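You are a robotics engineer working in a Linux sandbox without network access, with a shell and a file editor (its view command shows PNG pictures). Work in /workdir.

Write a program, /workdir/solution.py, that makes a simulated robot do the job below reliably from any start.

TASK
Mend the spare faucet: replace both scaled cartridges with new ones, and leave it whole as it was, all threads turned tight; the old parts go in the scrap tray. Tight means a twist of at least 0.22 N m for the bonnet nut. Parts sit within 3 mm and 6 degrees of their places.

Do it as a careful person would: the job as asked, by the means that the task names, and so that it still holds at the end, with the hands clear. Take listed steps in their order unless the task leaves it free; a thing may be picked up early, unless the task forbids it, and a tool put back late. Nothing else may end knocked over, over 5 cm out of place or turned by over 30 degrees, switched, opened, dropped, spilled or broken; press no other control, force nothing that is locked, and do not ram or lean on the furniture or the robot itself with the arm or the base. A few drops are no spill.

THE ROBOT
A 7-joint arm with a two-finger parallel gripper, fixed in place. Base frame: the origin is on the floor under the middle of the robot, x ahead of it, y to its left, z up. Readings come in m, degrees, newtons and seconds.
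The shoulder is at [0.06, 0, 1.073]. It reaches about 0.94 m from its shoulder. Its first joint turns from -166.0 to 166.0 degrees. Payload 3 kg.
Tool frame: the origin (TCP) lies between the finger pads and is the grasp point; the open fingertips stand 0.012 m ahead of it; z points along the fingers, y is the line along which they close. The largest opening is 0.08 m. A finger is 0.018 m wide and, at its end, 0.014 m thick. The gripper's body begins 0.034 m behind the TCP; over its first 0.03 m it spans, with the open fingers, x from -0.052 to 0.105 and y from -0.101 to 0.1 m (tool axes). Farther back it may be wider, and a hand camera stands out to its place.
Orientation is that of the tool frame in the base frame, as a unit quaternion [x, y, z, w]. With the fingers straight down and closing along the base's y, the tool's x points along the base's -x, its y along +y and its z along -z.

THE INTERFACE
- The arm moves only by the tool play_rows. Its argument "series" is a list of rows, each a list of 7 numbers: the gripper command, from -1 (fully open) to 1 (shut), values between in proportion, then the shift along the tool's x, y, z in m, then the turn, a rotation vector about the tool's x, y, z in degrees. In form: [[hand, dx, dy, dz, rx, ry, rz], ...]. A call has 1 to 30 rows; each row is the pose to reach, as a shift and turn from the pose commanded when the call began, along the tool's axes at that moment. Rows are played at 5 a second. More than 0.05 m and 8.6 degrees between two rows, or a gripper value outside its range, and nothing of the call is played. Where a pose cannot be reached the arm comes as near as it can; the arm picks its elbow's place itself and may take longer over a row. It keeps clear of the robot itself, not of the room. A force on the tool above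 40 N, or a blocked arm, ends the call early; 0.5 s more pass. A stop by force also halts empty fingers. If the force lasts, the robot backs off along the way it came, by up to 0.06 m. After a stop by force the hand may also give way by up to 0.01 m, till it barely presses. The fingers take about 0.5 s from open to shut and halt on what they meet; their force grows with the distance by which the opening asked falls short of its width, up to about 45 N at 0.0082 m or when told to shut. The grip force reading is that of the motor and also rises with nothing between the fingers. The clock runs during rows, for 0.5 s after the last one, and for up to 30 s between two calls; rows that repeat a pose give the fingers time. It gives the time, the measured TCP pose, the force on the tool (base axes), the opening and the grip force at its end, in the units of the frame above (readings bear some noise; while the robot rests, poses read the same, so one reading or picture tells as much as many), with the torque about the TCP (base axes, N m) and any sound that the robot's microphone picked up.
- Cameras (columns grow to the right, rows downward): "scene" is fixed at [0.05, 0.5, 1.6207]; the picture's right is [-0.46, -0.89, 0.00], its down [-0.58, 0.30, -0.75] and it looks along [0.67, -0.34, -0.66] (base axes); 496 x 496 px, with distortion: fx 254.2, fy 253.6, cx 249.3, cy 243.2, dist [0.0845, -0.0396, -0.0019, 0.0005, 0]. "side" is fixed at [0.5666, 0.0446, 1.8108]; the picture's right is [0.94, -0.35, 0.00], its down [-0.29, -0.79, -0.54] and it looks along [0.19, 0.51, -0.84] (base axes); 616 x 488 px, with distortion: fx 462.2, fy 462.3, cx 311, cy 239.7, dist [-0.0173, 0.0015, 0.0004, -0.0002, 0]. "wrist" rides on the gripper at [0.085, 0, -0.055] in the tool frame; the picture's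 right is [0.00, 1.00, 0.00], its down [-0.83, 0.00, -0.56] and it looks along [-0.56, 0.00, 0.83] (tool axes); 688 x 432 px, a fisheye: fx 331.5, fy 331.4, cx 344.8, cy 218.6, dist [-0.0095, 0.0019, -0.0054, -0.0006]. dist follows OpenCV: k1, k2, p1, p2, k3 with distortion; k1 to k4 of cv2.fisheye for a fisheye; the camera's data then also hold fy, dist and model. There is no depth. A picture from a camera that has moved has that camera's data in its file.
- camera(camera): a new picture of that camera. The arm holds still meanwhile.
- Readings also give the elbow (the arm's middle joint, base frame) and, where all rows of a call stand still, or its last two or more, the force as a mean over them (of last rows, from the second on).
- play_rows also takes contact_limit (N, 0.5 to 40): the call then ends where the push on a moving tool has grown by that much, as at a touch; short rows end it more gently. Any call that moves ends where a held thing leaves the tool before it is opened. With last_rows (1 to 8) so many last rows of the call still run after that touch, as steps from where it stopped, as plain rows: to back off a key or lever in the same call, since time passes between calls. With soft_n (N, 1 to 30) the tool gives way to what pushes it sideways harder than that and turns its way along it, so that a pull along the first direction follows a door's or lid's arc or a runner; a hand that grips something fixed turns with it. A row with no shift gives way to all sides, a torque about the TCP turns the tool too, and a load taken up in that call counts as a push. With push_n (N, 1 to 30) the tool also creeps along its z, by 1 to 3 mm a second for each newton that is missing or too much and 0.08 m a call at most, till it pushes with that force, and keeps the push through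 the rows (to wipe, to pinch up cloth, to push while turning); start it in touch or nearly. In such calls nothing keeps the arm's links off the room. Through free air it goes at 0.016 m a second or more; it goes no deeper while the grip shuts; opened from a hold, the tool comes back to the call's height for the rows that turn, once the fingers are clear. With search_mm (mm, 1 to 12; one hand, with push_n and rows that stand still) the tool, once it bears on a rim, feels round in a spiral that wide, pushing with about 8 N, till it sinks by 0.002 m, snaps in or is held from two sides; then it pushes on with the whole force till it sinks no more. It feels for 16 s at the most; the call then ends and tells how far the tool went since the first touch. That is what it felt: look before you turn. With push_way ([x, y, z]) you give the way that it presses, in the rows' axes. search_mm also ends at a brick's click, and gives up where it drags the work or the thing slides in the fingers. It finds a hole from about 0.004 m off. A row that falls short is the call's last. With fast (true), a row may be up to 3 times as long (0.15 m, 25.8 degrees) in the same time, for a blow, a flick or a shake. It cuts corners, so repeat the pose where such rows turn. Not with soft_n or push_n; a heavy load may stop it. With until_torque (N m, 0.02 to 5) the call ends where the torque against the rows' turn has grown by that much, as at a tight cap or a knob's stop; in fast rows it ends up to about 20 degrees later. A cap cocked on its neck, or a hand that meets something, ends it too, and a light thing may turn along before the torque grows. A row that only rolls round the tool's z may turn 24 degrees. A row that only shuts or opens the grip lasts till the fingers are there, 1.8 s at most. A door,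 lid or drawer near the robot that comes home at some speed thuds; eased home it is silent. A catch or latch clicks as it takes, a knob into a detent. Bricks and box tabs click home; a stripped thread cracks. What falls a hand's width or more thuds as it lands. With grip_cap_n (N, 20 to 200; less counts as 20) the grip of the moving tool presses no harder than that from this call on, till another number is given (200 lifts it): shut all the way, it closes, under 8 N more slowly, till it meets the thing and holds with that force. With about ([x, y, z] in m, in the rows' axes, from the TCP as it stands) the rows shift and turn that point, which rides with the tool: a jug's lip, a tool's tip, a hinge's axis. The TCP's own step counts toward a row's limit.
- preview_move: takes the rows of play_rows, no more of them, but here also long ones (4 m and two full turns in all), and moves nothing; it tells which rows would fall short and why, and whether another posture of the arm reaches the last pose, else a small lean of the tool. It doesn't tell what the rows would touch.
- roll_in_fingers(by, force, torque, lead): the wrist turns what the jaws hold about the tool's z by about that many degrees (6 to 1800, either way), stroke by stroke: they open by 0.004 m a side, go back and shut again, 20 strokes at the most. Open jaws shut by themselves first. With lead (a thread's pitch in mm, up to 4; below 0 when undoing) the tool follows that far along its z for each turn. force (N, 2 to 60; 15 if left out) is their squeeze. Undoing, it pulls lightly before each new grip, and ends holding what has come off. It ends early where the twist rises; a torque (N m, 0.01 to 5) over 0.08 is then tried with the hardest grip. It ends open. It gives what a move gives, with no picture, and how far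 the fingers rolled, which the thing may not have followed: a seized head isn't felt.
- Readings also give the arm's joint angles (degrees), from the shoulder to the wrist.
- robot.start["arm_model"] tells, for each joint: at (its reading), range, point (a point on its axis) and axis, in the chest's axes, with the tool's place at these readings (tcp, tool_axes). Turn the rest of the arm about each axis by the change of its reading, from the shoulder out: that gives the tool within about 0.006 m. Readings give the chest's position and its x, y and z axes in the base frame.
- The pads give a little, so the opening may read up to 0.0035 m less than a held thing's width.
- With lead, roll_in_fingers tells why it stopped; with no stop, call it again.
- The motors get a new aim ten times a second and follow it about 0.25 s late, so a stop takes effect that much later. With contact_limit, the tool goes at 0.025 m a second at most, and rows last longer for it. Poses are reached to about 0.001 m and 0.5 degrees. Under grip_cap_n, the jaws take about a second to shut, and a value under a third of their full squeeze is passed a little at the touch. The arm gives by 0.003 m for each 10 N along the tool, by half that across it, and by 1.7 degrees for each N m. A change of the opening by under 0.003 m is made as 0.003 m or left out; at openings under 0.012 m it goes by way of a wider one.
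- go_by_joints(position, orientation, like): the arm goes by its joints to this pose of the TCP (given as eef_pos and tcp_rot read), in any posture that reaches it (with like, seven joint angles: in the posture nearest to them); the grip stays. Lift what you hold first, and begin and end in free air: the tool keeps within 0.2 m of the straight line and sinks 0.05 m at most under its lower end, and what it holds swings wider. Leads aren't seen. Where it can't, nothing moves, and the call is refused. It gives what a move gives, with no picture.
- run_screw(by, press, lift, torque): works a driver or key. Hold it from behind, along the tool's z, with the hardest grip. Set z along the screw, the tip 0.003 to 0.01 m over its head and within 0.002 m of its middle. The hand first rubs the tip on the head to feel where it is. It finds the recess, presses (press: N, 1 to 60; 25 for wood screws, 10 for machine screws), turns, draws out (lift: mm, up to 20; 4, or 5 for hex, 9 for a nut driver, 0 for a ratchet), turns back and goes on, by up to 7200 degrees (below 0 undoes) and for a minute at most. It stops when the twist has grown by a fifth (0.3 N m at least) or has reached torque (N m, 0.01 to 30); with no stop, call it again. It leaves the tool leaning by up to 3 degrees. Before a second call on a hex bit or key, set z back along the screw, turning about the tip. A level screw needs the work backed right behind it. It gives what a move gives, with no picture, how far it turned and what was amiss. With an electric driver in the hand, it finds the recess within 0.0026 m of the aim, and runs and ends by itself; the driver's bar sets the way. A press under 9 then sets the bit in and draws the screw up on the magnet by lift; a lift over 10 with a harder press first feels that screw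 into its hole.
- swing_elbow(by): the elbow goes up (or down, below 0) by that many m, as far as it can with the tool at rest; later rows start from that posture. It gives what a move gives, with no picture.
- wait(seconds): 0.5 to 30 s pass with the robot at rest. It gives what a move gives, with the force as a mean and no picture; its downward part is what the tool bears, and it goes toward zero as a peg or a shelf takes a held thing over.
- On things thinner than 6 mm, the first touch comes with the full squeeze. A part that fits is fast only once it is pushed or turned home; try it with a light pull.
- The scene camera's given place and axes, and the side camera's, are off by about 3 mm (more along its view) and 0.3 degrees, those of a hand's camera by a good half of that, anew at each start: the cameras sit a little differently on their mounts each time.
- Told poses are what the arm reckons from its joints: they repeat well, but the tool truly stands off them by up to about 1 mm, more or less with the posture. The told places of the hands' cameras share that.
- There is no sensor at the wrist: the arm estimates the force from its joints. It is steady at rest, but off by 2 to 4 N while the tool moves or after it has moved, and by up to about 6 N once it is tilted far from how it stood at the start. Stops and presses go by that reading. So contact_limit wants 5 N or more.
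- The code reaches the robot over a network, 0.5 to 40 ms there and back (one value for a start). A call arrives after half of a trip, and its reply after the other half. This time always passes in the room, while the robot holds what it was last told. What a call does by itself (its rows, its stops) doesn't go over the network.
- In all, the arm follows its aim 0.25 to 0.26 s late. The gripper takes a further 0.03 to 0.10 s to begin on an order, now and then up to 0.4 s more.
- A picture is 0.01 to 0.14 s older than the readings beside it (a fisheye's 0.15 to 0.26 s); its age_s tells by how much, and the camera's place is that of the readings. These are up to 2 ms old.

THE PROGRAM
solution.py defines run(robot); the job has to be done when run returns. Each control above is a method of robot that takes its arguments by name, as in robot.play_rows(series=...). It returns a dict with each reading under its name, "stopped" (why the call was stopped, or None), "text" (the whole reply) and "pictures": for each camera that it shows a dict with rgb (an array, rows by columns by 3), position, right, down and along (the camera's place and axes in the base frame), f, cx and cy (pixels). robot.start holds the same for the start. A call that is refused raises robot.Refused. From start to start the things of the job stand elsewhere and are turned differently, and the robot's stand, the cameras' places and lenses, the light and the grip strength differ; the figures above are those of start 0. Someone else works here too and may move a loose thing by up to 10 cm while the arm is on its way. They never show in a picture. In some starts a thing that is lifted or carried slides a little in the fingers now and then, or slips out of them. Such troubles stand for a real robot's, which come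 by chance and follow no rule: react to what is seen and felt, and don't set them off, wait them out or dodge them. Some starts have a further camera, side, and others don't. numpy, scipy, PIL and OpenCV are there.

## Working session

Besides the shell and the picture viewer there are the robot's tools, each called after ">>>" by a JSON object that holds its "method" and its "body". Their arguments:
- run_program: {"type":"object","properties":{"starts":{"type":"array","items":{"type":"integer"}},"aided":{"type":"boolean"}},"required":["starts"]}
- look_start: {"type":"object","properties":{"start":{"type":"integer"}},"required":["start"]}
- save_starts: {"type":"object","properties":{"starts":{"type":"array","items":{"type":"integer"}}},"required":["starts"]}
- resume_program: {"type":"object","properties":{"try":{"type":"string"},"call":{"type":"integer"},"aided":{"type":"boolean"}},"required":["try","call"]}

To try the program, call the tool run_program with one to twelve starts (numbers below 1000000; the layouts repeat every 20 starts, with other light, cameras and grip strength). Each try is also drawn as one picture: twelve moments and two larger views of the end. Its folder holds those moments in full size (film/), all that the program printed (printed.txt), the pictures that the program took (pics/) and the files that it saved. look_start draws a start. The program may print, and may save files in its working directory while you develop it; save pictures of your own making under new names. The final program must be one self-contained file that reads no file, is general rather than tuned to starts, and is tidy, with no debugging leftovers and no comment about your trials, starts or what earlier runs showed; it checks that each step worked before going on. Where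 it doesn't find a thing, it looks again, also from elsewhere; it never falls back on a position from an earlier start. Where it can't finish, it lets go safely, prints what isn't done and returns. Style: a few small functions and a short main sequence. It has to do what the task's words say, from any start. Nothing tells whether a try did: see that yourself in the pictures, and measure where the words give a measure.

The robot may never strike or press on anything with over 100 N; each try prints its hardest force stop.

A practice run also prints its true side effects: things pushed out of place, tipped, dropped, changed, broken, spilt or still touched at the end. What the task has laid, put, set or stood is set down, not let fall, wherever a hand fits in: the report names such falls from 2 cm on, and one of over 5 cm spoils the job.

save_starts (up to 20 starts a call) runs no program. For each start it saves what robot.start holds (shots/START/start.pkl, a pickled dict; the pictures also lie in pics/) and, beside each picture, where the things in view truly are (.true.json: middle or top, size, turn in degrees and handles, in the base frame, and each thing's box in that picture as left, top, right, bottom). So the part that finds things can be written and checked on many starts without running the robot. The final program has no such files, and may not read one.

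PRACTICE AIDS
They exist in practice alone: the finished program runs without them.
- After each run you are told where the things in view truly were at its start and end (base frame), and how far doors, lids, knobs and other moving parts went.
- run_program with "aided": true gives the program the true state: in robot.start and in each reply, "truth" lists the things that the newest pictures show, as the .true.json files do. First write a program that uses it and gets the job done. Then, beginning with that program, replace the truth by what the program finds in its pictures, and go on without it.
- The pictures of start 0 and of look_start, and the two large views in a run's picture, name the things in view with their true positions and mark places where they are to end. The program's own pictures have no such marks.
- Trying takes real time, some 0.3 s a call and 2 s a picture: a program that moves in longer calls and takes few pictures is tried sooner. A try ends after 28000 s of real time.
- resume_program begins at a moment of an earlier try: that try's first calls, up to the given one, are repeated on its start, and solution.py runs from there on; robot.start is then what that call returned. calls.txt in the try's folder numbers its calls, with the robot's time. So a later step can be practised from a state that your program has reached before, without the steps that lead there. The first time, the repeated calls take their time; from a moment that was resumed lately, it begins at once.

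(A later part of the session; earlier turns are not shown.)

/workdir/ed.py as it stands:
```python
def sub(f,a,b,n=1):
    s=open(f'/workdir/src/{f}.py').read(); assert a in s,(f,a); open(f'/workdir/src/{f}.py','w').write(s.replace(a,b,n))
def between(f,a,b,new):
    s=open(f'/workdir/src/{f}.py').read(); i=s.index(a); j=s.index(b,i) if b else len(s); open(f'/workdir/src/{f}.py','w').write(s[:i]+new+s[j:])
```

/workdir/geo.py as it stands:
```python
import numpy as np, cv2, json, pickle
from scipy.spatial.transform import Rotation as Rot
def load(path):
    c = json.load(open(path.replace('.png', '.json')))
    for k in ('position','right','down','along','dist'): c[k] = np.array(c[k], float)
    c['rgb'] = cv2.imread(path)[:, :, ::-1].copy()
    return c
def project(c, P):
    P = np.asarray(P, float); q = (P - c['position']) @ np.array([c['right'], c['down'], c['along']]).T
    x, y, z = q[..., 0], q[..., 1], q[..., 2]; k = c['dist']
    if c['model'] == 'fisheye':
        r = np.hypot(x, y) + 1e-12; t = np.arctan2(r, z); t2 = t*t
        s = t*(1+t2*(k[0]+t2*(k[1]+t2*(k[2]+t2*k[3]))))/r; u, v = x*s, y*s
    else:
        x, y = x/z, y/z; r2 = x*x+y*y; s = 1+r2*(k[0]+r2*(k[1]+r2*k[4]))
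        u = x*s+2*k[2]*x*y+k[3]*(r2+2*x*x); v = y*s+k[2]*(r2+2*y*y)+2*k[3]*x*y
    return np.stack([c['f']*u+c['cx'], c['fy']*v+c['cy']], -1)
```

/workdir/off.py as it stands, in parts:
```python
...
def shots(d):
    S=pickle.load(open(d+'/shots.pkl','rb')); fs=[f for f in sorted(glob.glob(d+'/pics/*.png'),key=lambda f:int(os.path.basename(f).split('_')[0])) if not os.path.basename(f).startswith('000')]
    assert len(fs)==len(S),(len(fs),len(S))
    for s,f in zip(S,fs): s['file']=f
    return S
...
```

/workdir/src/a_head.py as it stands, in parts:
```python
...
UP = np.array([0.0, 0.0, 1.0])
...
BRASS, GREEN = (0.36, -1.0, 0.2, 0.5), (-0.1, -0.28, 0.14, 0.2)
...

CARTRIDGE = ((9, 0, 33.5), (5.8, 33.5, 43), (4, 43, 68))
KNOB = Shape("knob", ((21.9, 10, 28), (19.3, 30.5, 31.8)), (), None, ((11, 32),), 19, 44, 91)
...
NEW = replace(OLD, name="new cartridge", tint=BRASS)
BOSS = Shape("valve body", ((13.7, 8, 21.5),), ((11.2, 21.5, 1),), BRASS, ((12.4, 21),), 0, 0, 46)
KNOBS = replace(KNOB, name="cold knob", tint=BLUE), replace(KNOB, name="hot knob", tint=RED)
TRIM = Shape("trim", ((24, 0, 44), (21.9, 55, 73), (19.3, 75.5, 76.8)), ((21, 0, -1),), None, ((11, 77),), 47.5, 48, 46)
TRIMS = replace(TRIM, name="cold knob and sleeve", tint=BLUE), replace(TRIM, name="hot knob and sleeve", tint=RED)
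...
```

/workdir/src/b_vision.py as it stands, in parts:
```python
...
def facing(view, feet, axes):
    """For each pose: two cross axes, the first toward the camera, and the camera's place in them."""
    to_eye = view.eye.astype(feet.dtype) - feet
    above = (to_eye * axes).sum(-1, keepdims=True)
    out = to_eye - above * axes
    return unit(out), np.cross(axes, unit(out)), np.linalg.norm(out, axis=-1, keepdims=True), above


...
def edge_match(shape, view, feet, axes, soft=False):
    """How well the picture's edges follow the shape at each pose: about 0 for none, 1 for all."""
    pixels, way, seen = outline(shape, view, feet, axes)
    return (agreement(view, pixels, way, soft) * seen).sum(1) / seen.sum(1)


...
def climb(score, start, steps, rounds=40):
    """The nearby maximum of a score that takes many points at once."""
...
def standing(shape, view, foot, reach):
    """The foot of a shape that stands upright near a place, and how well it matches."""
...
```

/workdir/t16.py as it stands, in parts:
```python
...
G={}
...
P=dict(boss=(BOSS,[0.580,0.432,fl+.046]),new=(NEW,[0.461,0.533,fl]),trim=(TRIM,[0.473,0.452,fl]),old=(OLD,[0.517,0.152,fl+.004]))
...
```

```bash
cd /workdir && cat src/h_fitter.py src/i_main.py src/dbg.py
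```

```text
# ----------------------------------------------------------------- handling

class Fitter:
    """Takes parts, carries them and puts them down or on."""

    def __init__(self, arm, bench):
        self.arm, self.bench = arm, bench
        self.held = None        # the part in the hand, its foot in the tool's axes and the lean that rights it
        self.hang, self.lean = np.zeros(3), 0.0

    def travel(self, pose):
        load = np.zeros((0, 3))
        if self.held:
            load = self.hang + (ball(self.held.shape.radius, 40) * [1, 1, 0]) @ hand_axes(0, self.lean)
        self.arm.move(*self.bench.route(self.arm.pose, within_reach(pose), self.arm.width, load))

    def locate(self, part, view):
        """Correct the place of a part and those stacked with it; gives by how much."""
        feet = [part.foot]
        if part in self.bench.spares() and part.yaw is None:
            feet = [np.r_[part.foot[:2], self.bench.floor + rise] for rise in (0, HOLDER_FLOOR)]
        found = [standing(part.shape, view, foot, 0.015) for foot in feet]
        if len(found) > 1: say('heights', [round(float(m), 3) for _, m in found])  # DBG
        foot, match = max(found, key=lambda item: item[1])
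        say('see', part.shape.name, foot, 'moved', (foot - part.foot) * 1000, 'match', match, terr(part.shape, foot))
        if match < 0.12:
            raise Trouble(f"the {part.shape.name} is not where it was")
        shift = foot - part.foot
        for other in self.bench.stack(part.foot):
            other.foot = other.foot + shift
        return np.linalg.norm(shift[:2])

    def hover_over(self, foot):
        """The height at which the hand waits over the parts at a place."""
        return np.r_[foot[:2], max(part.bar[3] for part in self.bench.stack(foot)) + HOVER]

    def grasp(self, part, turn=None):
        """Look at a part from close by, and shut the fingers on it."""
        arm, shape = self.arm, part.shape
        SPY.tag = 'grasp ' + shape.name  # DBG
        arm.grip(shape.opening)
        for _ in range(3):
            yaw, lean, room = turn or self.bench.grip_for(part)
            if not room:
                raise Trouble(f"the hand has no room at the {shape.name}")
            self.travel(np.r_[self.hover_over(part.foot), yaw, lean])
            if self.locate(part, arm.look()) < 0.005:
                break
        pose = np.r_[part.foot + shape.grip * MM * UP, yaw, lean]
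        arm.settle(np.r_[pose[:2], arm.at[2] - 0.008, yaw, lean])
        arm.go(np.r_[pose[:2], arm.at[2] - 0.004, yaw, lean], pose, contact_limit=8)
        if arm.at[2] > pose[2] + 0.003:
            raise Trouble(f"the fingers did not get down to the {shape.name}")
        arm.grip(0)
        if abs(arm.width - shape.width * MM) > 0.004:
            raise Trouble(f"the fingers missed the {shape.name}")
        self.held, self.lean, part.yaw = part, arm.lean, yaw
        self.hang = (part.foot - arm.at) @ arm.axes * [1, 0, 1]
        self.bench.parts.remove(part)

    def check_hold(self):
        """See how the part hangs in the fingers; gives the picture."""
        view = self.arm.look()
        hang, lean, match = hanging(self.held.shape, view, self.arm.at, self.arm.axes, self.lean)
        say('nominal', self.hang * 1000, terr(self.held.shape, self.arm.at + self.arm.axes @ self.hang))
        if np.linalg.norm(hang - self.hang) > 0.005 or abs(lean - self.lean) > 10:
            say('SLID')
            self.hang, self.lean = hang, lean
        return view

    def lift(self):
        """Draw the held part straight up, clear of what it sat on."""
        arm, part = self.arm, self.held
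        SPY.tag = 'lift ' + part.shape.name  # DBG
        top = max([part.foot[2] + 0.018, *[other.bar[3] for other in self.bench.stack(part.foot)]])
        end = arm.pose + (top + 0.014 - part.foot[2]) * RISE
        if arm.go(arm.pose + 0.02 * RISE, contact_limit=35):
            raise Trouble(f"the {part.shape.name} is stuck")
        arm.move(end, step=0.015)
        self.check_hold()

    def over(self, foot, yaw):
        """The hand's pose that has the held part upright with its foot at a place."""
        return np.r_[foot - hand_axes(yaw, self.lean) @ self.hang, yaw, self.lean]

    def lower(self, foot, yaw, force):
        """Go down until the held part bears; gives how far its foot is above the place."""
        arm, pose = self.arm, self.over(foot, yaw)
        arm.settle(np.r_[pose[:2], arm.at[2] - 0.012, pose[3:]])
        for _ in range(3):
            before = arm.at[2]
            arm.go(np.r_[pose[:2], before - 0.004, pose[3:]], pose - 0.008 * RISE, contact_limit=force)
            if arm.at[2] < pose[2] + 0.003 or arm.at[2] > before - 0.001 or arm.reply["wrist_force"][2] > force / 2:
                break
        say('gap', (arm.at - pose[:3]) * 1000)
        return arm.at[2] - pose[2]

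    def release(self, foot):
        arm, part = self.arm, self.held
        arm.grip(part.shape.opening)
        part.turned += arm.yaw - part.yaw
        part.foot, part.yaw, self.held = foot, arm.yaw, None
        self.bench.parts.append(part)
        arm.move(np.r_[arm.at[:2], self.hover_over(foot)[2], arm.yaw, arm.lean], step=0.015)

    def set_down(self, free, height, near):
        shape = self.held.shape
        SPY.tag = 'set ' + shape.name  # DBG
        foot, yaw = self.bench.spot_for(shape, free, height, near, self.arm.yaw, self.lean)
        self.travel(self.over(foot + (HOVER + 0.005) * UP, yaw))
        self.check_hold()
        if abs(self.lower(foot, yaw, 5)) > 0.006:
            raise Trouble(f"the {shape.name} did not get down to the counter")
        self.release(foot)

    def park(self, near):
        self.set_down(self.bench.free(), self.bench.floor, near)

    def scrap(self):
        bench = self.bench
        SPY.tag = 'tray'  # DBG
        middle = np.r_[PLACES[bench.tray].mean(0), bench.floor]
        self.travel(self.over(middle + 0.09 * UP, self.arm.yaw))
        bench.tray = tray_chart([self.arm.look()], bench.floor)
        middle = np.r_[PLACES[bench.tray].mean(0), bench.floor]
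        say('tray', middle, bench.tray.sum() * CELL ** 2, [t['centre'] for t in true('scrap')])
        inside = (depth_inside(bench.tray) > 0.006) & (relief([part.bar for part in bench.parts]) == 0)
        self.set_down(inside, bench.floor + 0.004, middle)

    def seat_on(self, valve):
        return np.r_[valve.foot[:2], self.bench.floor + self.held.shape.seat * MM]

    def offer(self, valve, yaw, force, play):
        """Bring the held part over a valve and lower it on, until it is within some play of its seat."""
        SPY.tag = 'offer ' + self.held.shape.name  # DBG
        for nudge in (0, 0, 0.0015, -0.0015, 0.003, -0.003):
            for _ in range(3):
                self.travel(self.over(self.hover_over(valve.foot), yaw))
                if self.locate(self.bench.stack(valve.foot)[-1], self.check_hold()) < 0.005:
                    break
            if self.lower(self.seat_on(valve) + nudge * hand_axes(yaw)[:, 0], yaw, force) < play:
                return
            self.arm.move(self.arm.pose + 0.015 * RISE)
        raise Trouble(f"the {self.held.shape.name} does not go on")

    def push_on(self, valve, play):
        """Set the held part on a valve as it sat at the start, and press it home with the fingertips."""
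        arm, part = self.arm, self.held
        yaw, _, room = self.bench.grip_for(Part(part.shape, self.seat_on(valve), part.yaw - part.turned), [self.lean])
        if abs(self.lean) > (32 if room >= 2 else 2):
            self.park(valve.foot)
            self.grasp(part)
            self.lift()
            yaw, _, room = self.bench.grip_for(Part(part.shape, self.seat_on(valve), part.yaw - part.turned), [self.lean])
        self.offer(valve, yaw, 8, play)
        SPY.tag = 'push'  # DBG
        arm.press(arm.at[2] - self.over(self.seat_on(valve), yaw)[2] + 0.004, 28)
        self.release(self.seat_on(valve))
        if abs(arm.lean) > 2:
            yaw, _, _ = self.bench.grip_for(Part(part.shape, part.foot), [0])
            self.travel(np.r_[self.hover_over(part.foot), yaw, 0])
        top = part.foot + (part.shape.length + (0.0022 if part.shape in TRIMS else 0)) * UP
        say('top', part.shape.name, feel_top(arm, top, 32) - top[2])

    def unscrew(self, nut):
        """Undo the nut stroke by stroke, until it follows a light pull."""
        arm = self.arm
        yaw, angle = self.bench.stroke_for(nut)
        say('stroke', yaw, angle)
        self.grasp(nut, (yaw, 0, 1))
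        SPY.tag = 'unscrew'  # DBG
        for turned in range(angle, 1800, angle):
            arm.roll(-angle, -angle * PITCH, step=7 if turned == angle else 22)
            if turned > 1000:
                height = arm.at[2]
                arm.roll(0, -0.004)
                if arm.at[2] > height + 0.003:
                    return
                arm.roll(0, 0.004)
            arm.regrip(NUT.opening - 0.004, angle)
        raise Trouble("the nut does not come off")

    def wind_up(self):
        """Turn on in small steps; tells whether the nut bore the full twist."""
        twists = [0, 0]
        while len(twists) < 10 and min(twists[-2:]) < 0.42 and twists[-1] < 0.6:
            self.arm.roll(2)
            twists.append(self.arm.reply["moment"][2])
            if len(twists) > 4 and max(twists) < 0.25:
                break
        say('wind', np.array(twists[2:]))
        return min(twists[-2:]) >= 0.42 or twists[-1] >= 0.6

    def screw_on(self, valve):
        """Set the held nut on its thread, run it down and tighten it."""
        arm = self.arm
        yaw, angle = self.bench.stroke_for(Part(NUT, self.seat_on(valve)))
        self.offer(valve, yaw + angle, 6, 0.0085)
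        SPY.tag = 'screw'  # DBG
        turned = 0
        while turned < 1800:
            start, near = arm.yaw, turned + angle > 980
            turn = start - yaw - 12 * near
            stopped = arm.roll(turn, turn * PITCH, step=5 if near else 22, until_torque=0.25 if near else 0.45)
            turned += start - arm.yaw
            if stopped and self.wind_up():
                break
            arm.regrip(NUT.opening - 0.004, arm.yaw - yaw - angle)
        say('turned', turned, arm.reply['moment'])
        self.release(self.seat_on(valve))


def mend(fitter, valve):
    bench, arm = fitter.bench, fitter.arm
    _, old, nut, trim = bench.stack(valve.foot)
    fitter.grasp(trim); fitter.lift(); fitter.park(valve.foot)
    fitter.unscrew(nut); fitter.lift(); fitter.park(valve.foot)
    fitter.grasp(old); fitter.lift(); fitter.scrap()
    *others, new = bench.spares_to_take(valve)
    say('plan', len(others))
    for other in others:
        fitter.grasp(other); fitter.lift(); fitter.park(valve.foot)
    fitter.grasp(new); fitter.lift(); fitter.push_on(valve, 0.0195)
    fitter.grasp(nut); fitter.lift(); fitter.screw_on(valve)
    fitter.grasp(trim); fitter.lift(); fitter.push_on(valve, 0.004)


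def run(robot):
    arm = Arm(robot)
    bench = survey(arm)
    fitter = Fitter(arm, bench)
    try:
        for valve in bench.valves[::-1]:
            mend(fitter, valve)
        arm.move(arm.pose + 0.1 * RISE)
        print('done')
    except Trouble as trouble:
        print('TROUBLE', SPY.tag, trouble); say('TROUBLE', trouble)
        SPY.tag = 'after'
        arm.look(); arm.grip(0.08)
        fitter.held = None
        fitter.travel(np.r_[bench.valves[0].foot[:2], 1.1, 40, 0])
        feet = np.array([v.foot + 0.045 * UP for v in bench.valves])
        look_around(arm, feet, HIGH_VANTAGES[::-1])


# ---- development harness
import pickle, time as _time, traceback
class Spy:
    def __init__(s, robot):
        s._r = robot; s.start = robot.start; s.Refused = robot.Refused; s.shots = []; s.tag = ''; s.truth = robot.start.get('truth', []); s.n = 0; s.last = robot.start
    def camera(s, camera):
        r = s._r.camera(camera=camera); s.n += 1; s.truth = r.get('truth', [])
        s.shots.append(dict(camera=camera, tag=s.tag, call=s.n, truth=s.truth, at=s.last['eef_pos'], rot=s.last['tcp_rot'], width=s.last['grip_width'], time=s.last['time']))
        return r
    def play_rows(s, **kw):
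        r = s._r.play_rows(**kw); s.n += 1; s.last = r
        skip = ('stops so far','time','eef_pos','tcp_rot','wrist_force','moment','grip_width','gripper_force','joint','elbow','chest','mean force')
        extra = ' | '.join(l for l in r['text'].split('\n') if not l.startswith(skip))
        extra = extra.replace("; the commanded pose now lies on the row's line, as far along as the tool got", '').replace('the force on the tool changed by as much as was asked', 'TOUCH')
        ax = Rotation.from_quat(r['tcp_rot']).as_matrix()
        s.log.write(f"{s.n} [{r['time']:.1f}] {s.tag} n={len(kw['series'])} { {k: v for k, v in kw.items() if k != 'series'} or ''} p={r['eef_pos']} yaw={np.degrees(np.arctan2(-ax[0,1], ax[1,1])):.1f} lean={np.degrees(np.arctan2(ax[2,0], -ax[2,2])):.1f} F={r['wrist_force']} Mz={r['moment'][2]} w={r['grip_width']} gf={r['gripper_force']} q4={r['joint angles'][3]} q7={r['joint angles'][6]} {extra}\n")
        return r
    def __getattr__(s, k):
        return getattr(s._r, k)
SPY = None
def say(*a):
    line = f"#{SPY.n} [{SPY.last['time']:.0f}] " + ' '.join(str(np.round(np.array(x, float), 4).tolist()) if isinstance(x, (np.ndarray, float, np.floating)) else str(x) for x in a)
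    SPY.log.write('   ' + line + '\n'); SPY.log.flush()
def true(name):
    return [t for t in SPY.truth if name in t['name'] and 'centre' in t]
def terr(shape, foot):
    key = {'new cartridge': 'brass', 'valve body': 'XX'}.get(shape.name, shape.name)
    if 'and sleeve' in key: key = key[:-11]; foot = foot + 0.045 * UP
    ts = true(key)
    if not ts: return ''
    h = .034 if 'knob' in key else shape.length
    t = min(ts, key=lambda t: np.linalg.norm(np.array(t['centre']) - foot))
    return f"ERR {np.round((foot + h / 2 * UP - t['centre']) * 1000, 1).tolist()} tilt {t.get('tilt')}"
_run = run
def run(robot):
    global SPY
    SPY = Spy(robot); SPY.log = open('log.txt', 'w'); t0 = _time.process_time()
    try: _run(SPY)
    except Exception: print(traceback.format_exc()[-420:]); SPY.log.write(traceback.format_exc())
    SPY.log.close(); pickle.dump(globals().get('KEEP'), open('keep.pkl', 'wb')); pickle.dump(SPY.shots, open('shots.pkl', 'wb')); print('cpu', round(_time.process_time() - t0))
```

View /workdir/start0/pics/000_side.png

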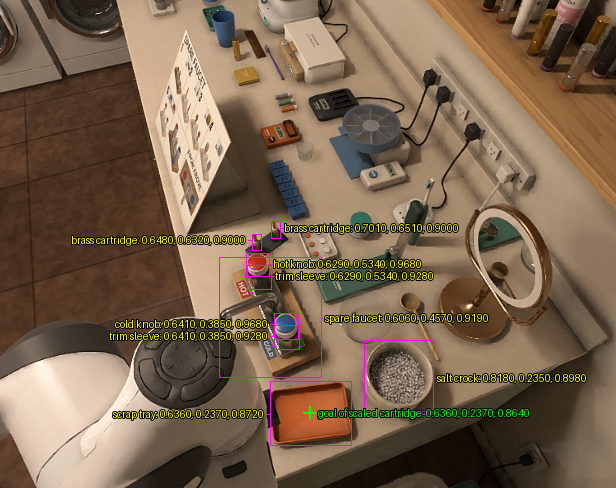

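```bash
cd /workdir && cat t15.py t16.py off.py lg.py && ls runs | tail -30 && cat src/x_exp.py
```

```text
from off import *
exec(src('a_head','b_vision','c_arm'))
from zoom import sheet
def data(pat,runs=('026','029')):
    for d in sorted(os.listdir('runs')):
        if d[:3] in runs and os.path.exists(f'runs/{d}/keep.pkl'):
            K=pickle.load(open(f'runs/{d}/keep.pkl','rb'))
            if K is None: continue
            for s in shots('runs/'+d):
                if s['camera']=='wrist' and re.search(pat,s['tag']): yield d,K,s,View(load(s['file']),K['mount'])
import re
def zoom(v,c,shape=None,foot=None,half=0.03,size=350,axis=UP,txt=''):
    a=unit(c-v.eye); r=unit(np.cross(a,UP)); dn=np.cross(a,r); u=np.linspace(-half,half,size); P=c+u[None,:,None]*r+u[:,None,None]*dn
    im=cv2.remap(v.rgb[:,:,::-1],v.project(P).astype(np.float32),None,cv2.INTER_CUBIC); im=(255*(im.clip(0,255)/255.)**0.7).astype(np.uint8).copy()
    if shape is not None:
        px,_,seen=outline(shape,v,foot[None],axis[None]); R=v.rays(px[0][seen[0]]); Q=v.eye+R*(((c-v.eye)@a)/(R@a))[:,None]-c
        for x,y in zip(Q@r,Q@dn): cv2.circle(im,(int((x+half)/2/half*size),int((y+half)/2/half*size)),1,(0,255,0),-1)
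    cv2.putText(im,txt,(3,14),0,.5,(0,255,255),1)
    return im
def valve(K,s):
    t=tr(s,'spare faucet')[0]; a=np.radians(t['yaw']); c=np.array(t['centre'])
    # knobs lie 0.0305 behind the faucet's middle, 0.075 to each side
    ex=np.array([np.cos(a),np.sin(a),0]); ey=np.cross(UP,ex)
    vs=[c+0.0305*ey+k*0.075*ex for k in(1,-1)]; v=min(vs,key=lambda v:np.linalg.norm(v[:2]-s['at'][:2])); v[2]=K['feet'][0,2]-0.045; return v
if __name__=='__main__':
    ims=[];last=None
    for d,K,s,v in data('offer new'):
        if d==last: continue
        last=d; f=valve(K,s); ims.append(zoom(v,f+0.028*UP,BOSS,f,half=0.035,size=450,txt=d+' '+str(s['call'])))
    sheet(ims[:6],3)
from t15 import *
K=pickle.load(open('runs/029_start1/keep.pkl','rb')); fl=K['feet'][0,2]-0.091
S=pickle.load(open('runs/030_start1/shots.pkl','rb')); fs=sorted(glob.glob('runs/030_start1/pics/*wrist.png'))[-len(S):]
G={}
for s,f in zip(S,fs): G.setdefault(s['tag'],[]).append(View(load(f),K['mount']))
P=dict(boss=(BOSS,[0.580,0.432,fl+.046]),new=(NEW,[0.461,0.533,fl]),trim=(TRIM,[0.473,0.452,fl]),old=(OLD,[0.517,0.152,fl+.004]))
def ringmap(views,foot,rs,zs,part='all'):
    a=np.linspace(-np.pi,np.pi,48,False); M=0
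    RZ=grid(rs,zs)*MM
    for v in views:
        near,side,_,_=facing(v,foot[None],UP[None]); aa=a[np.cos(a)>0.1] if part=='near' else a[np.cos(a)<-0.1] if part=='far' else a
        rad=np.cos(aa)[:,None]*near+np.sin(aa)[:,None]*side; tan=np.cross(UP,rad)
        pts=foot+RZ[:,None,1:2]*UP+RZ[:,None,0:1]*rad; px=v.project(pts); way=unit(v.project(pts+0.0005*tan)-px)
        M=M+agreement(v,px,way).mean(1)
    return (M/len(views)).reshape(len(rs),len(zs))
if __name__=='__main__':
  from scipy.ndimage import maximum_filter
  ims=[]
  for k,(sh,f) in P.items():
    f=np.array(f); V=G[k]
    sc=lambda xy:np.mean([edge_match(sh,v,np.c_[xy,np.full(len(xy),f[2])],np.tile(UP,(len(xy),1)),True) for v in V],0)
    xy,m=climb(sc,f[:2],[.001,.001]); f[:2]=xy
    print(k,f.round(4),'single views along/across:',[np.round(1000*np.array([(standing(sh,v,f,0.006)[0]-f)@e[0] for e in facing(v,f[None],UP[None])[:2]]),1).tolist() for v in V])
    rs=np.arange(2,28,.25); zs=np.arange(-3,(30 if k=='boss' else 84),.25)
    for part in('near','far'):
        M=ringmap(V,f,rs,zs,part); pk=np.argwhere((M==maximum_filter(M,9))&(M>0.6))
        print('  ',part,sorted([(float(zs[j]),float(rs[i]),round(float(M[i,j]),2)) for i,j in pk],key=lambda t:-t[2])[:12])
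    ims+=[zoom(v,f+sh.length/2*UP,sh,f,half=0.04 if k!='boss' else 0.025,size=350,txt=k) for v in V[1:4:2]]
  sheet(ims,4)
import glob,pickle,json,time,sys,os
from geo import load
def src(*names): return ''.join(open(f'/workdir/src/{n}.py').read() for n in names)
def shots(d):
    S=pickle.load(open(d+'/shots.pkl','rb')); fs=[f for f in sorted(glob.glob(d+'/pics/*.png'),key=lambda f:int(os.path.basename(f).split('_')[0])) if not os.path.basename(f).startswith('000')]
    assert len(fs)==len(S),(len(fs),len(S))
    for s,f in zip(S,fs): s['file']=f
    return S
def tr(s,name): return [t for t in s['truth'] if name in t['name'] and 'centre' in t]
import sys,re
# lg.py dir [from to] : condensed log; with range prints all lines
d=sys.argv[1]; L=open(f'runs/{d}/log.txt').read().split('\n')
def num(l):
    m=re.match(r'\s*#?(\d+) ',l); return int(m.group(1)) if m else -1
def short(l):
    l=re.sub(r'stops so far[^|]*','',l); l=re.sub(r"\{'contact_limit': (\d+)\}",r'L\1',l); l=re.sub(r' q4=\S+ q7=\S+','',l); l=l.replace(', ',',').replace('stopped in row','stop').replace('knob and sleeve','trim').replace(' cartridge','').replace('tilt ','t')
    l=re.sub(r'(-?\d+\.\d\d)\d+(?=[,\]]| )',lambda m:m.group(0) if abs(float(m.group(0)))<1.3 and 'hang' not in l and 'nominal' not in l else m.group(1)[:-1],l)
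    return l.strip()[:190]
if len(sys.argv)>3:
    for l in L:
        if int(sys.argv[2])<=num(l)<=int(sys.argv[3]): print(short(l))
else:
    pat=sys.argv[2] if len(sys.argv)>2 else r'TROUBLE|SLID|left the|Error'
    for l in L:
        if re.search(pat,l): print(short(l))
023_start18
024_start18
025_start18
026_start1
026_start11
026_start18
027_start0
027_start2
027_start3
027_start4
027_start5
027_start6
027_start7
027_start8
027_start9
028_start10
028_start12
028_start13
028_start14
028_start15
028_start16
028_start17
028_start19
029_start0
029_start1
029_start11
029_start12
029_start13
029_start2
030_start1

def run(robot):
    arm = Arm(robot); arm.opening = 0
    def around(xy, z, tag, yaws=(-35, 25, 85, 145, 205)):
        SPY.tag = tag
        for y in (yaws if arm.yaw < 90 else yaws[::-1]):
            arm.move(np.r_[arm.at[:2], max(z, arm.at[2]), arm.yaw, 0], np.r_[xy, max(z, arm.at[2]), y, 0], np.r_[xy, z, y, 0]); arm.look()
    around([0.580, 0.432], 1.013, 'boss')
    arm.move(np.r_[0.55, 0.45, 1.06, 53, 0], np.r_[0.461, 0.534, 1.06, 53, 0], np.r_[0.461, 0.534, 0.93, 53, 0])
    arm.go(np.r_[0.461, 0.534, 0.91, 53, 0], contact_limit=5); arm.grip(0.021); arm.move(np.r_[0.461, 0.534, 0.957, 53, 0])
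    around([0.461, 0.534], 0.957, 'new', (0, 30, 60, 150, 190))
    arm.grip(0.061)
    around([0.473, 0.452], 0.975, 'trim')
    arm.grip(0.021); arm.move(np.r_[arm.at[:2], 1.03, arm.yaw, 0])
    around([0.517, 0.152], 0.961, 'old', (-60, 0, 60, 120, 180))
```

```bash
cd /workdir && sed -i 's/M=M+agreement(v,px,way).mean(1)/M=M+np.concatenate([agreement(v,px[i:i+20000],way[i:i+20000]).mean(1) for i in range(0,len(px),20000)])/' t16.py && python3 t16.py | cut -c1-330
```

```text
boss [0.5796 0.4316 0.9058] single views along/across: [[-1.5, 0.1], [-1.9, -0.6], [-2.2, -0.8], [-2.0, -0.3], [-2.0, -0.1]]
   near [(24.5, 10.75, 1.01)]
   far [(23.75, 10.75, 0.6)]
new [0.46   0.533  0.8598] single views along/across: [[-1.4, -0.0], [-1.1, 0.0], [-0.7, -0.3], [-1.4, -0.3], [-1.5, -0.2]]
   near [(36.0, 6.0, 0.98), (21.0, 9.25, 0.88), (3.5, 8.75, 0.69), (43.25, 3.5, 0.62)]
   far [(70.0, 2.75, 1.05)]
trim [0.4715 0.4522 0.8598] single views along/across: [[-0.3, -0.2], [-0.3, -0.2], [0.3, -0.2], [-0.2, -0.1], [-0.2, -0.1]]
   near [(75.5, 19.25, 1.22), (55.25, 22.25, 1.17), (46.5, 23.75, 0.98), (74.25, 22.0, 0.68), (3.5, 24.25, 0.68)]
   far [(79.0, 18.0, 0.96), (75.75, 21.25, 0.85)]
old [0.5164 0.1522 0.8638] single views along/across: [[-1.1, -0.1], [-1.1, -0.1], [-1.9, -0.2], [-1.9, -0.0], [-1.4, -0.2]]
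   near [(3.25, 8.75, 0.98), (35.75, 5.75, 0.74), (44.25, 4.25, 0.67)]
   far [(68.75, 4.0, 0.81)]
```

View /workdir/v/a.png

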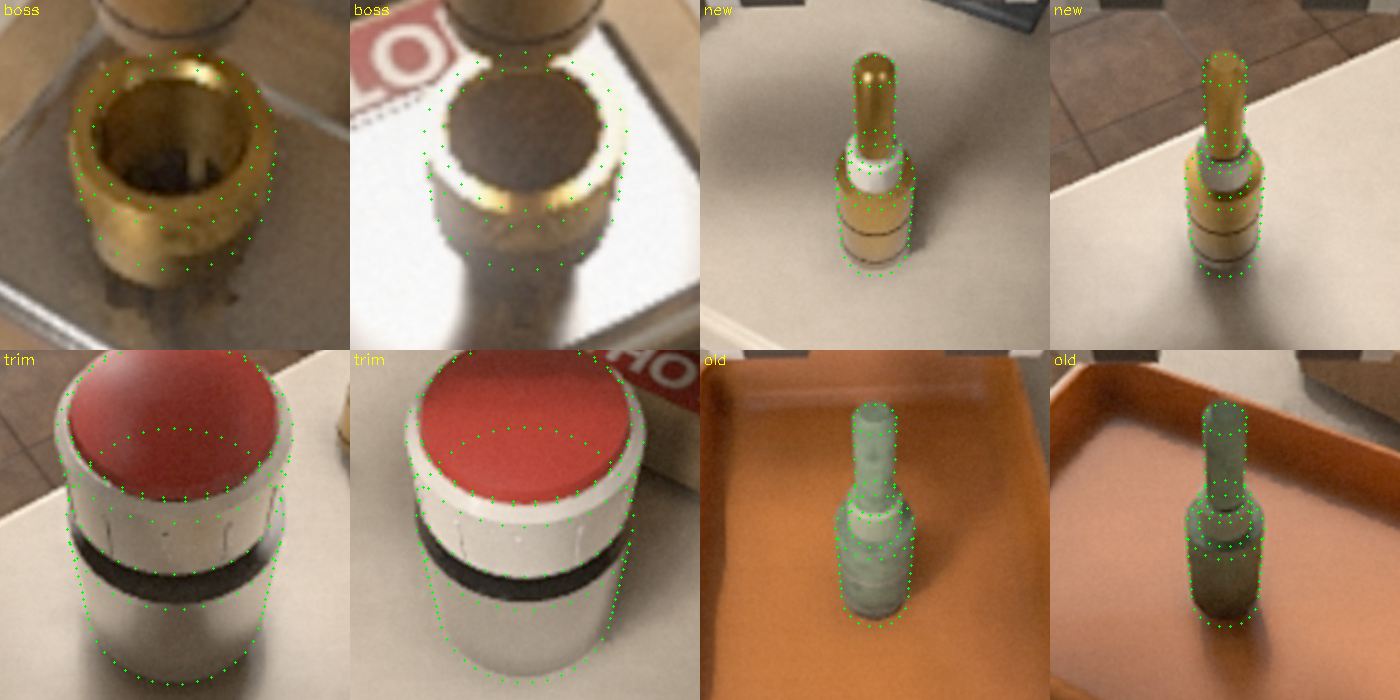

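```bash
cd /workdir && cat > t17.py <<'E'
from t16 import *
def bias(sh,V,f):
    f=f.copy()
    sc=lambda xy:np.mean([edge_match(sh,v,np.c_[xy,np.full(len(xy),f[2])],np.tile(UP,(len(xy),1))) for v in V],0)
    xy,m=climb(sc,f[:2],[.0005,.0005]); f[:2]=xy
    R=[standing(sh,v,f,0.006) for v in V]
    return f,m,[np.round(1000*np.array([(r[0]-f)@e[0] for e in facing(v,f[None],UP[None])[:2]]),1).tolist() for v,r in zip(V,R)],[round(float(r[1]),2) for r in R]
def fit(make,p,keys):
    p=np.array(p,float); F={k:np.array(P[k][1]) for k in keys}
    for k in keys: F[k]=bias(make(p),G[k],F[k])[0]
    tot=lambda p:sum(edge_match(make(p),v,F[k][None],UP[None])[0] for k in keys for v in G[k])
    for it in range(4):
        for i in range(len(p)):
            ds=np.arange(-2.5,2.6,.25); p[i]+=ds[np.argmax([tot(p+d*np.eye(len(p))[i]) for d in ds])]
        for k in keys: F[k]=bias(make(p),G[k],F[k])[0]
    print(p)
    for k in keys: print(k,*bias(make(p),G[k],F[k]))
if __name__=='__main__':
    fit(lambda p:replace(BOSS,drums=((p[0],p[1],p[2]),),holes=((p[3],p[4],1),)),[13.8,13,23.5,10.75,24],['boss'])
    fit(lambda p:replace(NEW,drums=((p[0],p[1],p[2]),(p[3],p[4],p[5]),(p[6],p[7],p[8]))),[9,3,35,6,36,44,4,44,68.5],['new','old'])
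    fit(lambda p:replace(TRIM,drums=((p[0],p[1],p[2]),(p[3],p[4],p[5]),(p[6],p[7],p[8]))),[24,2,46,22,55,74,19.3,75.5,77],['trim'])
E
python3 t17.py | cut -c1-260
```

```text
[13.55 13.   24.25 10.5  24.  ]
boss [0.57925    0.43175    0.90579841] 0.6050821772179895 [[0.0, -0.1], [-0.1, -0.3], [0.0, -0.2], [0.0, 0.0], [0.2, -0.3]] [0.64, 0.56, 0.64, 0.56, 0.73]
[ 9.    4.   36.    6.   36.   43.75  4.   44.   68.75]
new [0.45975    0.532875   0.85979841] 0.6302172724240847 [[-0.3, -0.1], [-0.1, -0.1], [-0.1, -0.1], [0.1, -0.0], [0.2, -0.2]] [0.65, 0.66, 0.7, 0.66, 0.57]
old [0.5163125  0.1523125  0.86379841] 0.6913037056998989 [[0.1, -0.2], [0.1, -0.1], [-0.3, -0.1], [0.1, -0.1], [0.1, -0.2]] [0.7, 0.73, 0.69, 0.71, 0.75]
[23.75  1.5  46.5  22.   54.75 74.5  19.55 76.25 76.5 ]
trim [0.4715625  0.45225    0.85979841] 0.7502434488041942 [[0.1, -0.2], [0.0, 0.0], [0.1, -0.2], [-0.0, -0.1], [0.0, -0.1]] [0.78, 0.66, 0.73, 0.84, 0.8]
```

```bash
cd /workdir && python3 - <<'E'
from ed import *
sub('a_head','CARTRIDGE = ((9, 0, 33.5), (5.8, 33.5, 43), (4, 43, 68))','CARTRIDGE = ((9, 4, 36), (6, 36, 43.75), (4, 44, 68.5))')
sub('a_head','((13.7, 8, 21.5),), ((11.2, 21.5, 1),), BRASS, ((12.4, 21),)','((13.55, 13, 24.25),), ((10.5, 24, 1),), BRASS, ((12, 24),)')
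sub('a_head','((24, 0, 44), (21.9, 55, 73), (19.3, 75.5, 76.8))','((23.75, 1.5, 46.5), (22, 54.75, 74.5), (19.5, 76.2, 76.8))')
E
for r in 026_start1 026_start11 026_start18 029_start12 029_start11; do python3 lg.py $r 'see bonnet' | cut -c1-170; done; cat zoom.py | head -20; python3 - <<'E'
import pickle
S=pickle.load(open('/workdir/runs/029_start12/shots.pkl','rb'))
print([ (s['call'],s['tag']) for s in S])
print(S[20]['truth'])
E
```

```text
#57 [105] see bonnet nut [0.5796,0.4327,0.9179] moved [0.5,0.5,0.0] match 0.6358 ERR [-0.4,0.7,0.4] t0
#55 [94] see bonnet nut [0.6284,0.5169,0.9185] moved [0.875,-0.1875,0.0] match 0.7017 ERR [0.4,-1.1,1.0] t0
#54 [101] see bonnet nut [0.5062,0.4166,0.9178] moved [-0.625,0.125,0.0] match 0.6698 ERR [0.2,-0.4,0.3] t0
#230 [316] see bonnet nut [0.4124,0.5871,0.8598] moved [-0.0625,-0.375,0.0] match 1.0176 ERR [-0.6,-0.9,0.3] t0
#298 [396] see bonnet nut [0.5094,0.4182,0.9178] moved [1.5,1.1875,0.0] match 0.4409 ERR [1.4,1.2,-3.7] t0
#334 [446] see bonnet nut [0.5032,0.2679,0.9178] moved [0.375,0.8125,0.0] match 0.6065 ERR [0.2,0.9,0.3] t0
#515 [679] see bonnet nut [0.4056,0.2199,0.8598] moved [0.5625,-0.0625,0.0] match 0.7145 ERR [-0.4,-0.1,0.3] t0
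#626 [826] see bonnet nut [0.5048,0.2683,0.9178] moved [1.1875,0.1875,0.0] match 0.5244 ERR [0.8,0.3,0.3] t0
#47 [104] see bonnet nut [0.4549,0.5828,0.9184] moved [-0.125,-0.3125,0.0] match 0.6995 ERR [0.9,0.8,0.9] t0
#150 [305] see bonnet nut [0.5624,0.6023,0.8604] moved [-0.125,-0.1875,0.0] match 0.7752 ERR [-0.6,0.3,0.9] t0
import sys,numpy as np,cv2
from geo import *
def crop(f,c,half=0.045,size=480,gain=None):
    """virtual pinhole view centred on point c, world up = picture up"""
    cam=load(f); c=np.array(c,float); a=c-cam['position']; d=np.linalg.norm(a); a/=d
    r=np.cross(a,[0,0,1.]); r/=np.linalg.norm(r); dn=np.cross(a,r)
    u=np.linspace(-half,half,size); P=c+u[None,:,None]*r+u[:,None,None]*dn
    uv=project(cam,P).astype(np.float32)
    im=cv2.remap(cam['rgb'][:,:,::-1],uv[...,0],uv[...,1],cv2.INTER_CUBIC)
    im=(255*(im/255.)**0.7).astype(np.uint8)
    cv2.putText(im,f[5:8]+' '+f.split('/')[-1][:3],(3,14),0,0.5,(0,255,255),1)
    return im
def sheet(ims,n,out='v/a.png'):
    ims=list(ims)
    while len(ims)%n: ims.append(np.zeros_like(ims[0]))
    cv2.imwrite(out,np.vstack([np.hstack(ims[i:i+n]) for i in range(0,len(ims),n)]))
def P(r,n): return f'runs/{r:03d}_start18/pics/{n:03d}_wrist.png'
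if __name__=='__main__':
    V=(0.503,0.267)
    L=[(4,12,(*V,.96)),(3,15,(.506,.417,.96)),(17,511,(.598,.24,.88)),(16,479,(.593,.12,.885)),(16,498,(*V,.94)),(5,73,(*V,.94)),(13,347,(.407,.222,.875)),(10,256,(*V,.94)),(11,285,(*V,.92)),(12,299,(.44,.527,.895)),(11,273,(*V,.99)),(13,341,(*V,.94))]
[(2, ''), (4, ''), (6, ''), (8, ''), (10, ''), (12, ''), (14, ''), (16, ''), (18, ''), (20, ''), (22, ''), (24, ''), (32, 'grasp hot knob and sleeve'), (38, 'lift hot knob and sleeve'), (40, 'set hot knob and sleeve'), (47, 'grasp bonnet nut'), (85, 'lift bonnet nut'), (87, 'set bonnet nut'), (95, 'grasp scaled cartridge'), (102, 'lift scaled cartridge'), (105, 'tray'), (107, 'set scaled cartridge'), (115, 'grasp new cartridge'), (122, 'lift new cartridge'), (124, 'offer new cartridge'), (130, 'offer new cartridge'), (150, 'grasp bonnet nut'), (157, 'lift bonnet nut'), (159, 'offer bonnet nut'), (161, 'offer bonnet nut'), (168, 'offer bonnet nut'), (174, 'offer bonnet nut'), (181, 'offer bonnet nut'), (187, 'offer bonnet nut'), (194, 'offer bonnet nut'), (198, 'after'), (202, 'after'), (204, 'after'), (206, 'after'), (208, 'after'), (210, 'after'), (212, 'after'), (214, 'after'), (216, 'after')]
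[{'name': 'spare faucet', 'centre': [0.433, 0.504, 0.919], 'size': [0.25, 0.169, 0.118], 'yaw': -83.0, 'tilt': 0, 'foot_top_z': [0.86, 0.978]}, {'name': 'brass cartridge', 'centre': [0.498, 0.692, 0.9], 'size': [0.018, 0.018, 0.068], 'yaw': -96.0, 'tilt': 0, 'foot_top_z': [0.866, 0.934]}, {'name': 'trim sleeve', 'centre': [0.374, 0.669, 0.882], 'size': [0.048, 0.048, 0.044], 'yaw': -68.0, 'tilt': 0, 'foot_top_z': [0.86, 0.904]}, {'name': 'brass cartridge', 'centre': [0.57, 0.381, 0.894], 'size': [0.018, 0.018, 0.068], 'yaw': -172.0, 'tilt': 0, 'foot_top_z': [0.86, 0.928]}, {'name': 'trim sleeve', 'centre': [0.471, 0.434, 0.928], 'size': [0.048, 0.048, 0.044], 'yaw': -83.0, 'tilt': 0, 'foot_top_z': [0.906, 0.95]}, {'name': 'hot knob', 'centre': [0.374, 0.669, 0.921], 'size': [0.044, 0.044, 0.034], 'yaw': -68.0, 'tilt': 0, 'foot_top_z': [0.904, 0.938]}, {'name': 'cold knob', 'centre': [0.471, 0.433, 0.968], 'size': [0.044, 0.044, 0.034], 'yaw': -83.0, 'tilt': 0, 'foot_top_z': [0.951, 0.985]}, {'name': 'scaled cartridge', 'centre': [0.44, 0.287, 0.984], 'size': [0.018, 0.018, 0.068], 'yaw': -84.0, 'tilt': 0, 'foot_top_z': [0.95, 1.019]}, {'name': 'scrap tray', 'top': [0.436, 0.29, 0.864], 'size': [0.088, 0.138], 'yaw': -98.0}, {'name': 'scrap tray', 'centre': [0.436, 0.29, 0.872], 'size': [0.1, 0.15, 0.024], 'yaw': -98.0, 'tilt': 0, 'foot_top_z': [0.86, 0.884]}, {'name': 'salt crock', 'centre': [0.668, 0.285, 0.898], 'size': [0.128, 0.125, 0.075], 'yaw': -90.0, 'tilt': 0, 'foot_top_z': [0.86, 0.935]}, {'name': 'glass blending bowl', 'centre': [0.662, 0.422, 0.885], 'size': [0.116, 0.116, 0.051], 'yaw': -90.0, 'tilt': 0, 'foot_top_z': [0.86, 0.911]}, {'name': 'top right bench drawer', 'centre': [0.516, 0.496, 0.714], 'handles': [[0.305, 0.496, 0.734]], 'moves': 'slides', 'axis':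 [-1.0, 0.0, 0.0], 'now': 0.0, 'shut_open': [0.0, 0.359]}, {'name': 'salt scoop', 'centre': [0.775, 0.373, 0.87], 'size': [0.157, 0.042, 0.021], 'yaw': -90.0, 'tilt': 1, 'foot_top_z': [0.859, 0.881]}, {'name': 'tablet press', 'centre': [0.7, 0.53, 0.886], 'size': [0.07, 0.2, 0.052], 'yaw': -90.0, 'tilt': 0, 'foot_top_z': [0.86, 0.912]}, {'name': 'vitamin tablet', 'centre': [0.626, 0.624, 0.867], 'size': [0.014, 0.014, 0.005], 'yaw': -90.0, 'tilt': 0, 'foot_top_z': [0.864, 0.869]}]
```

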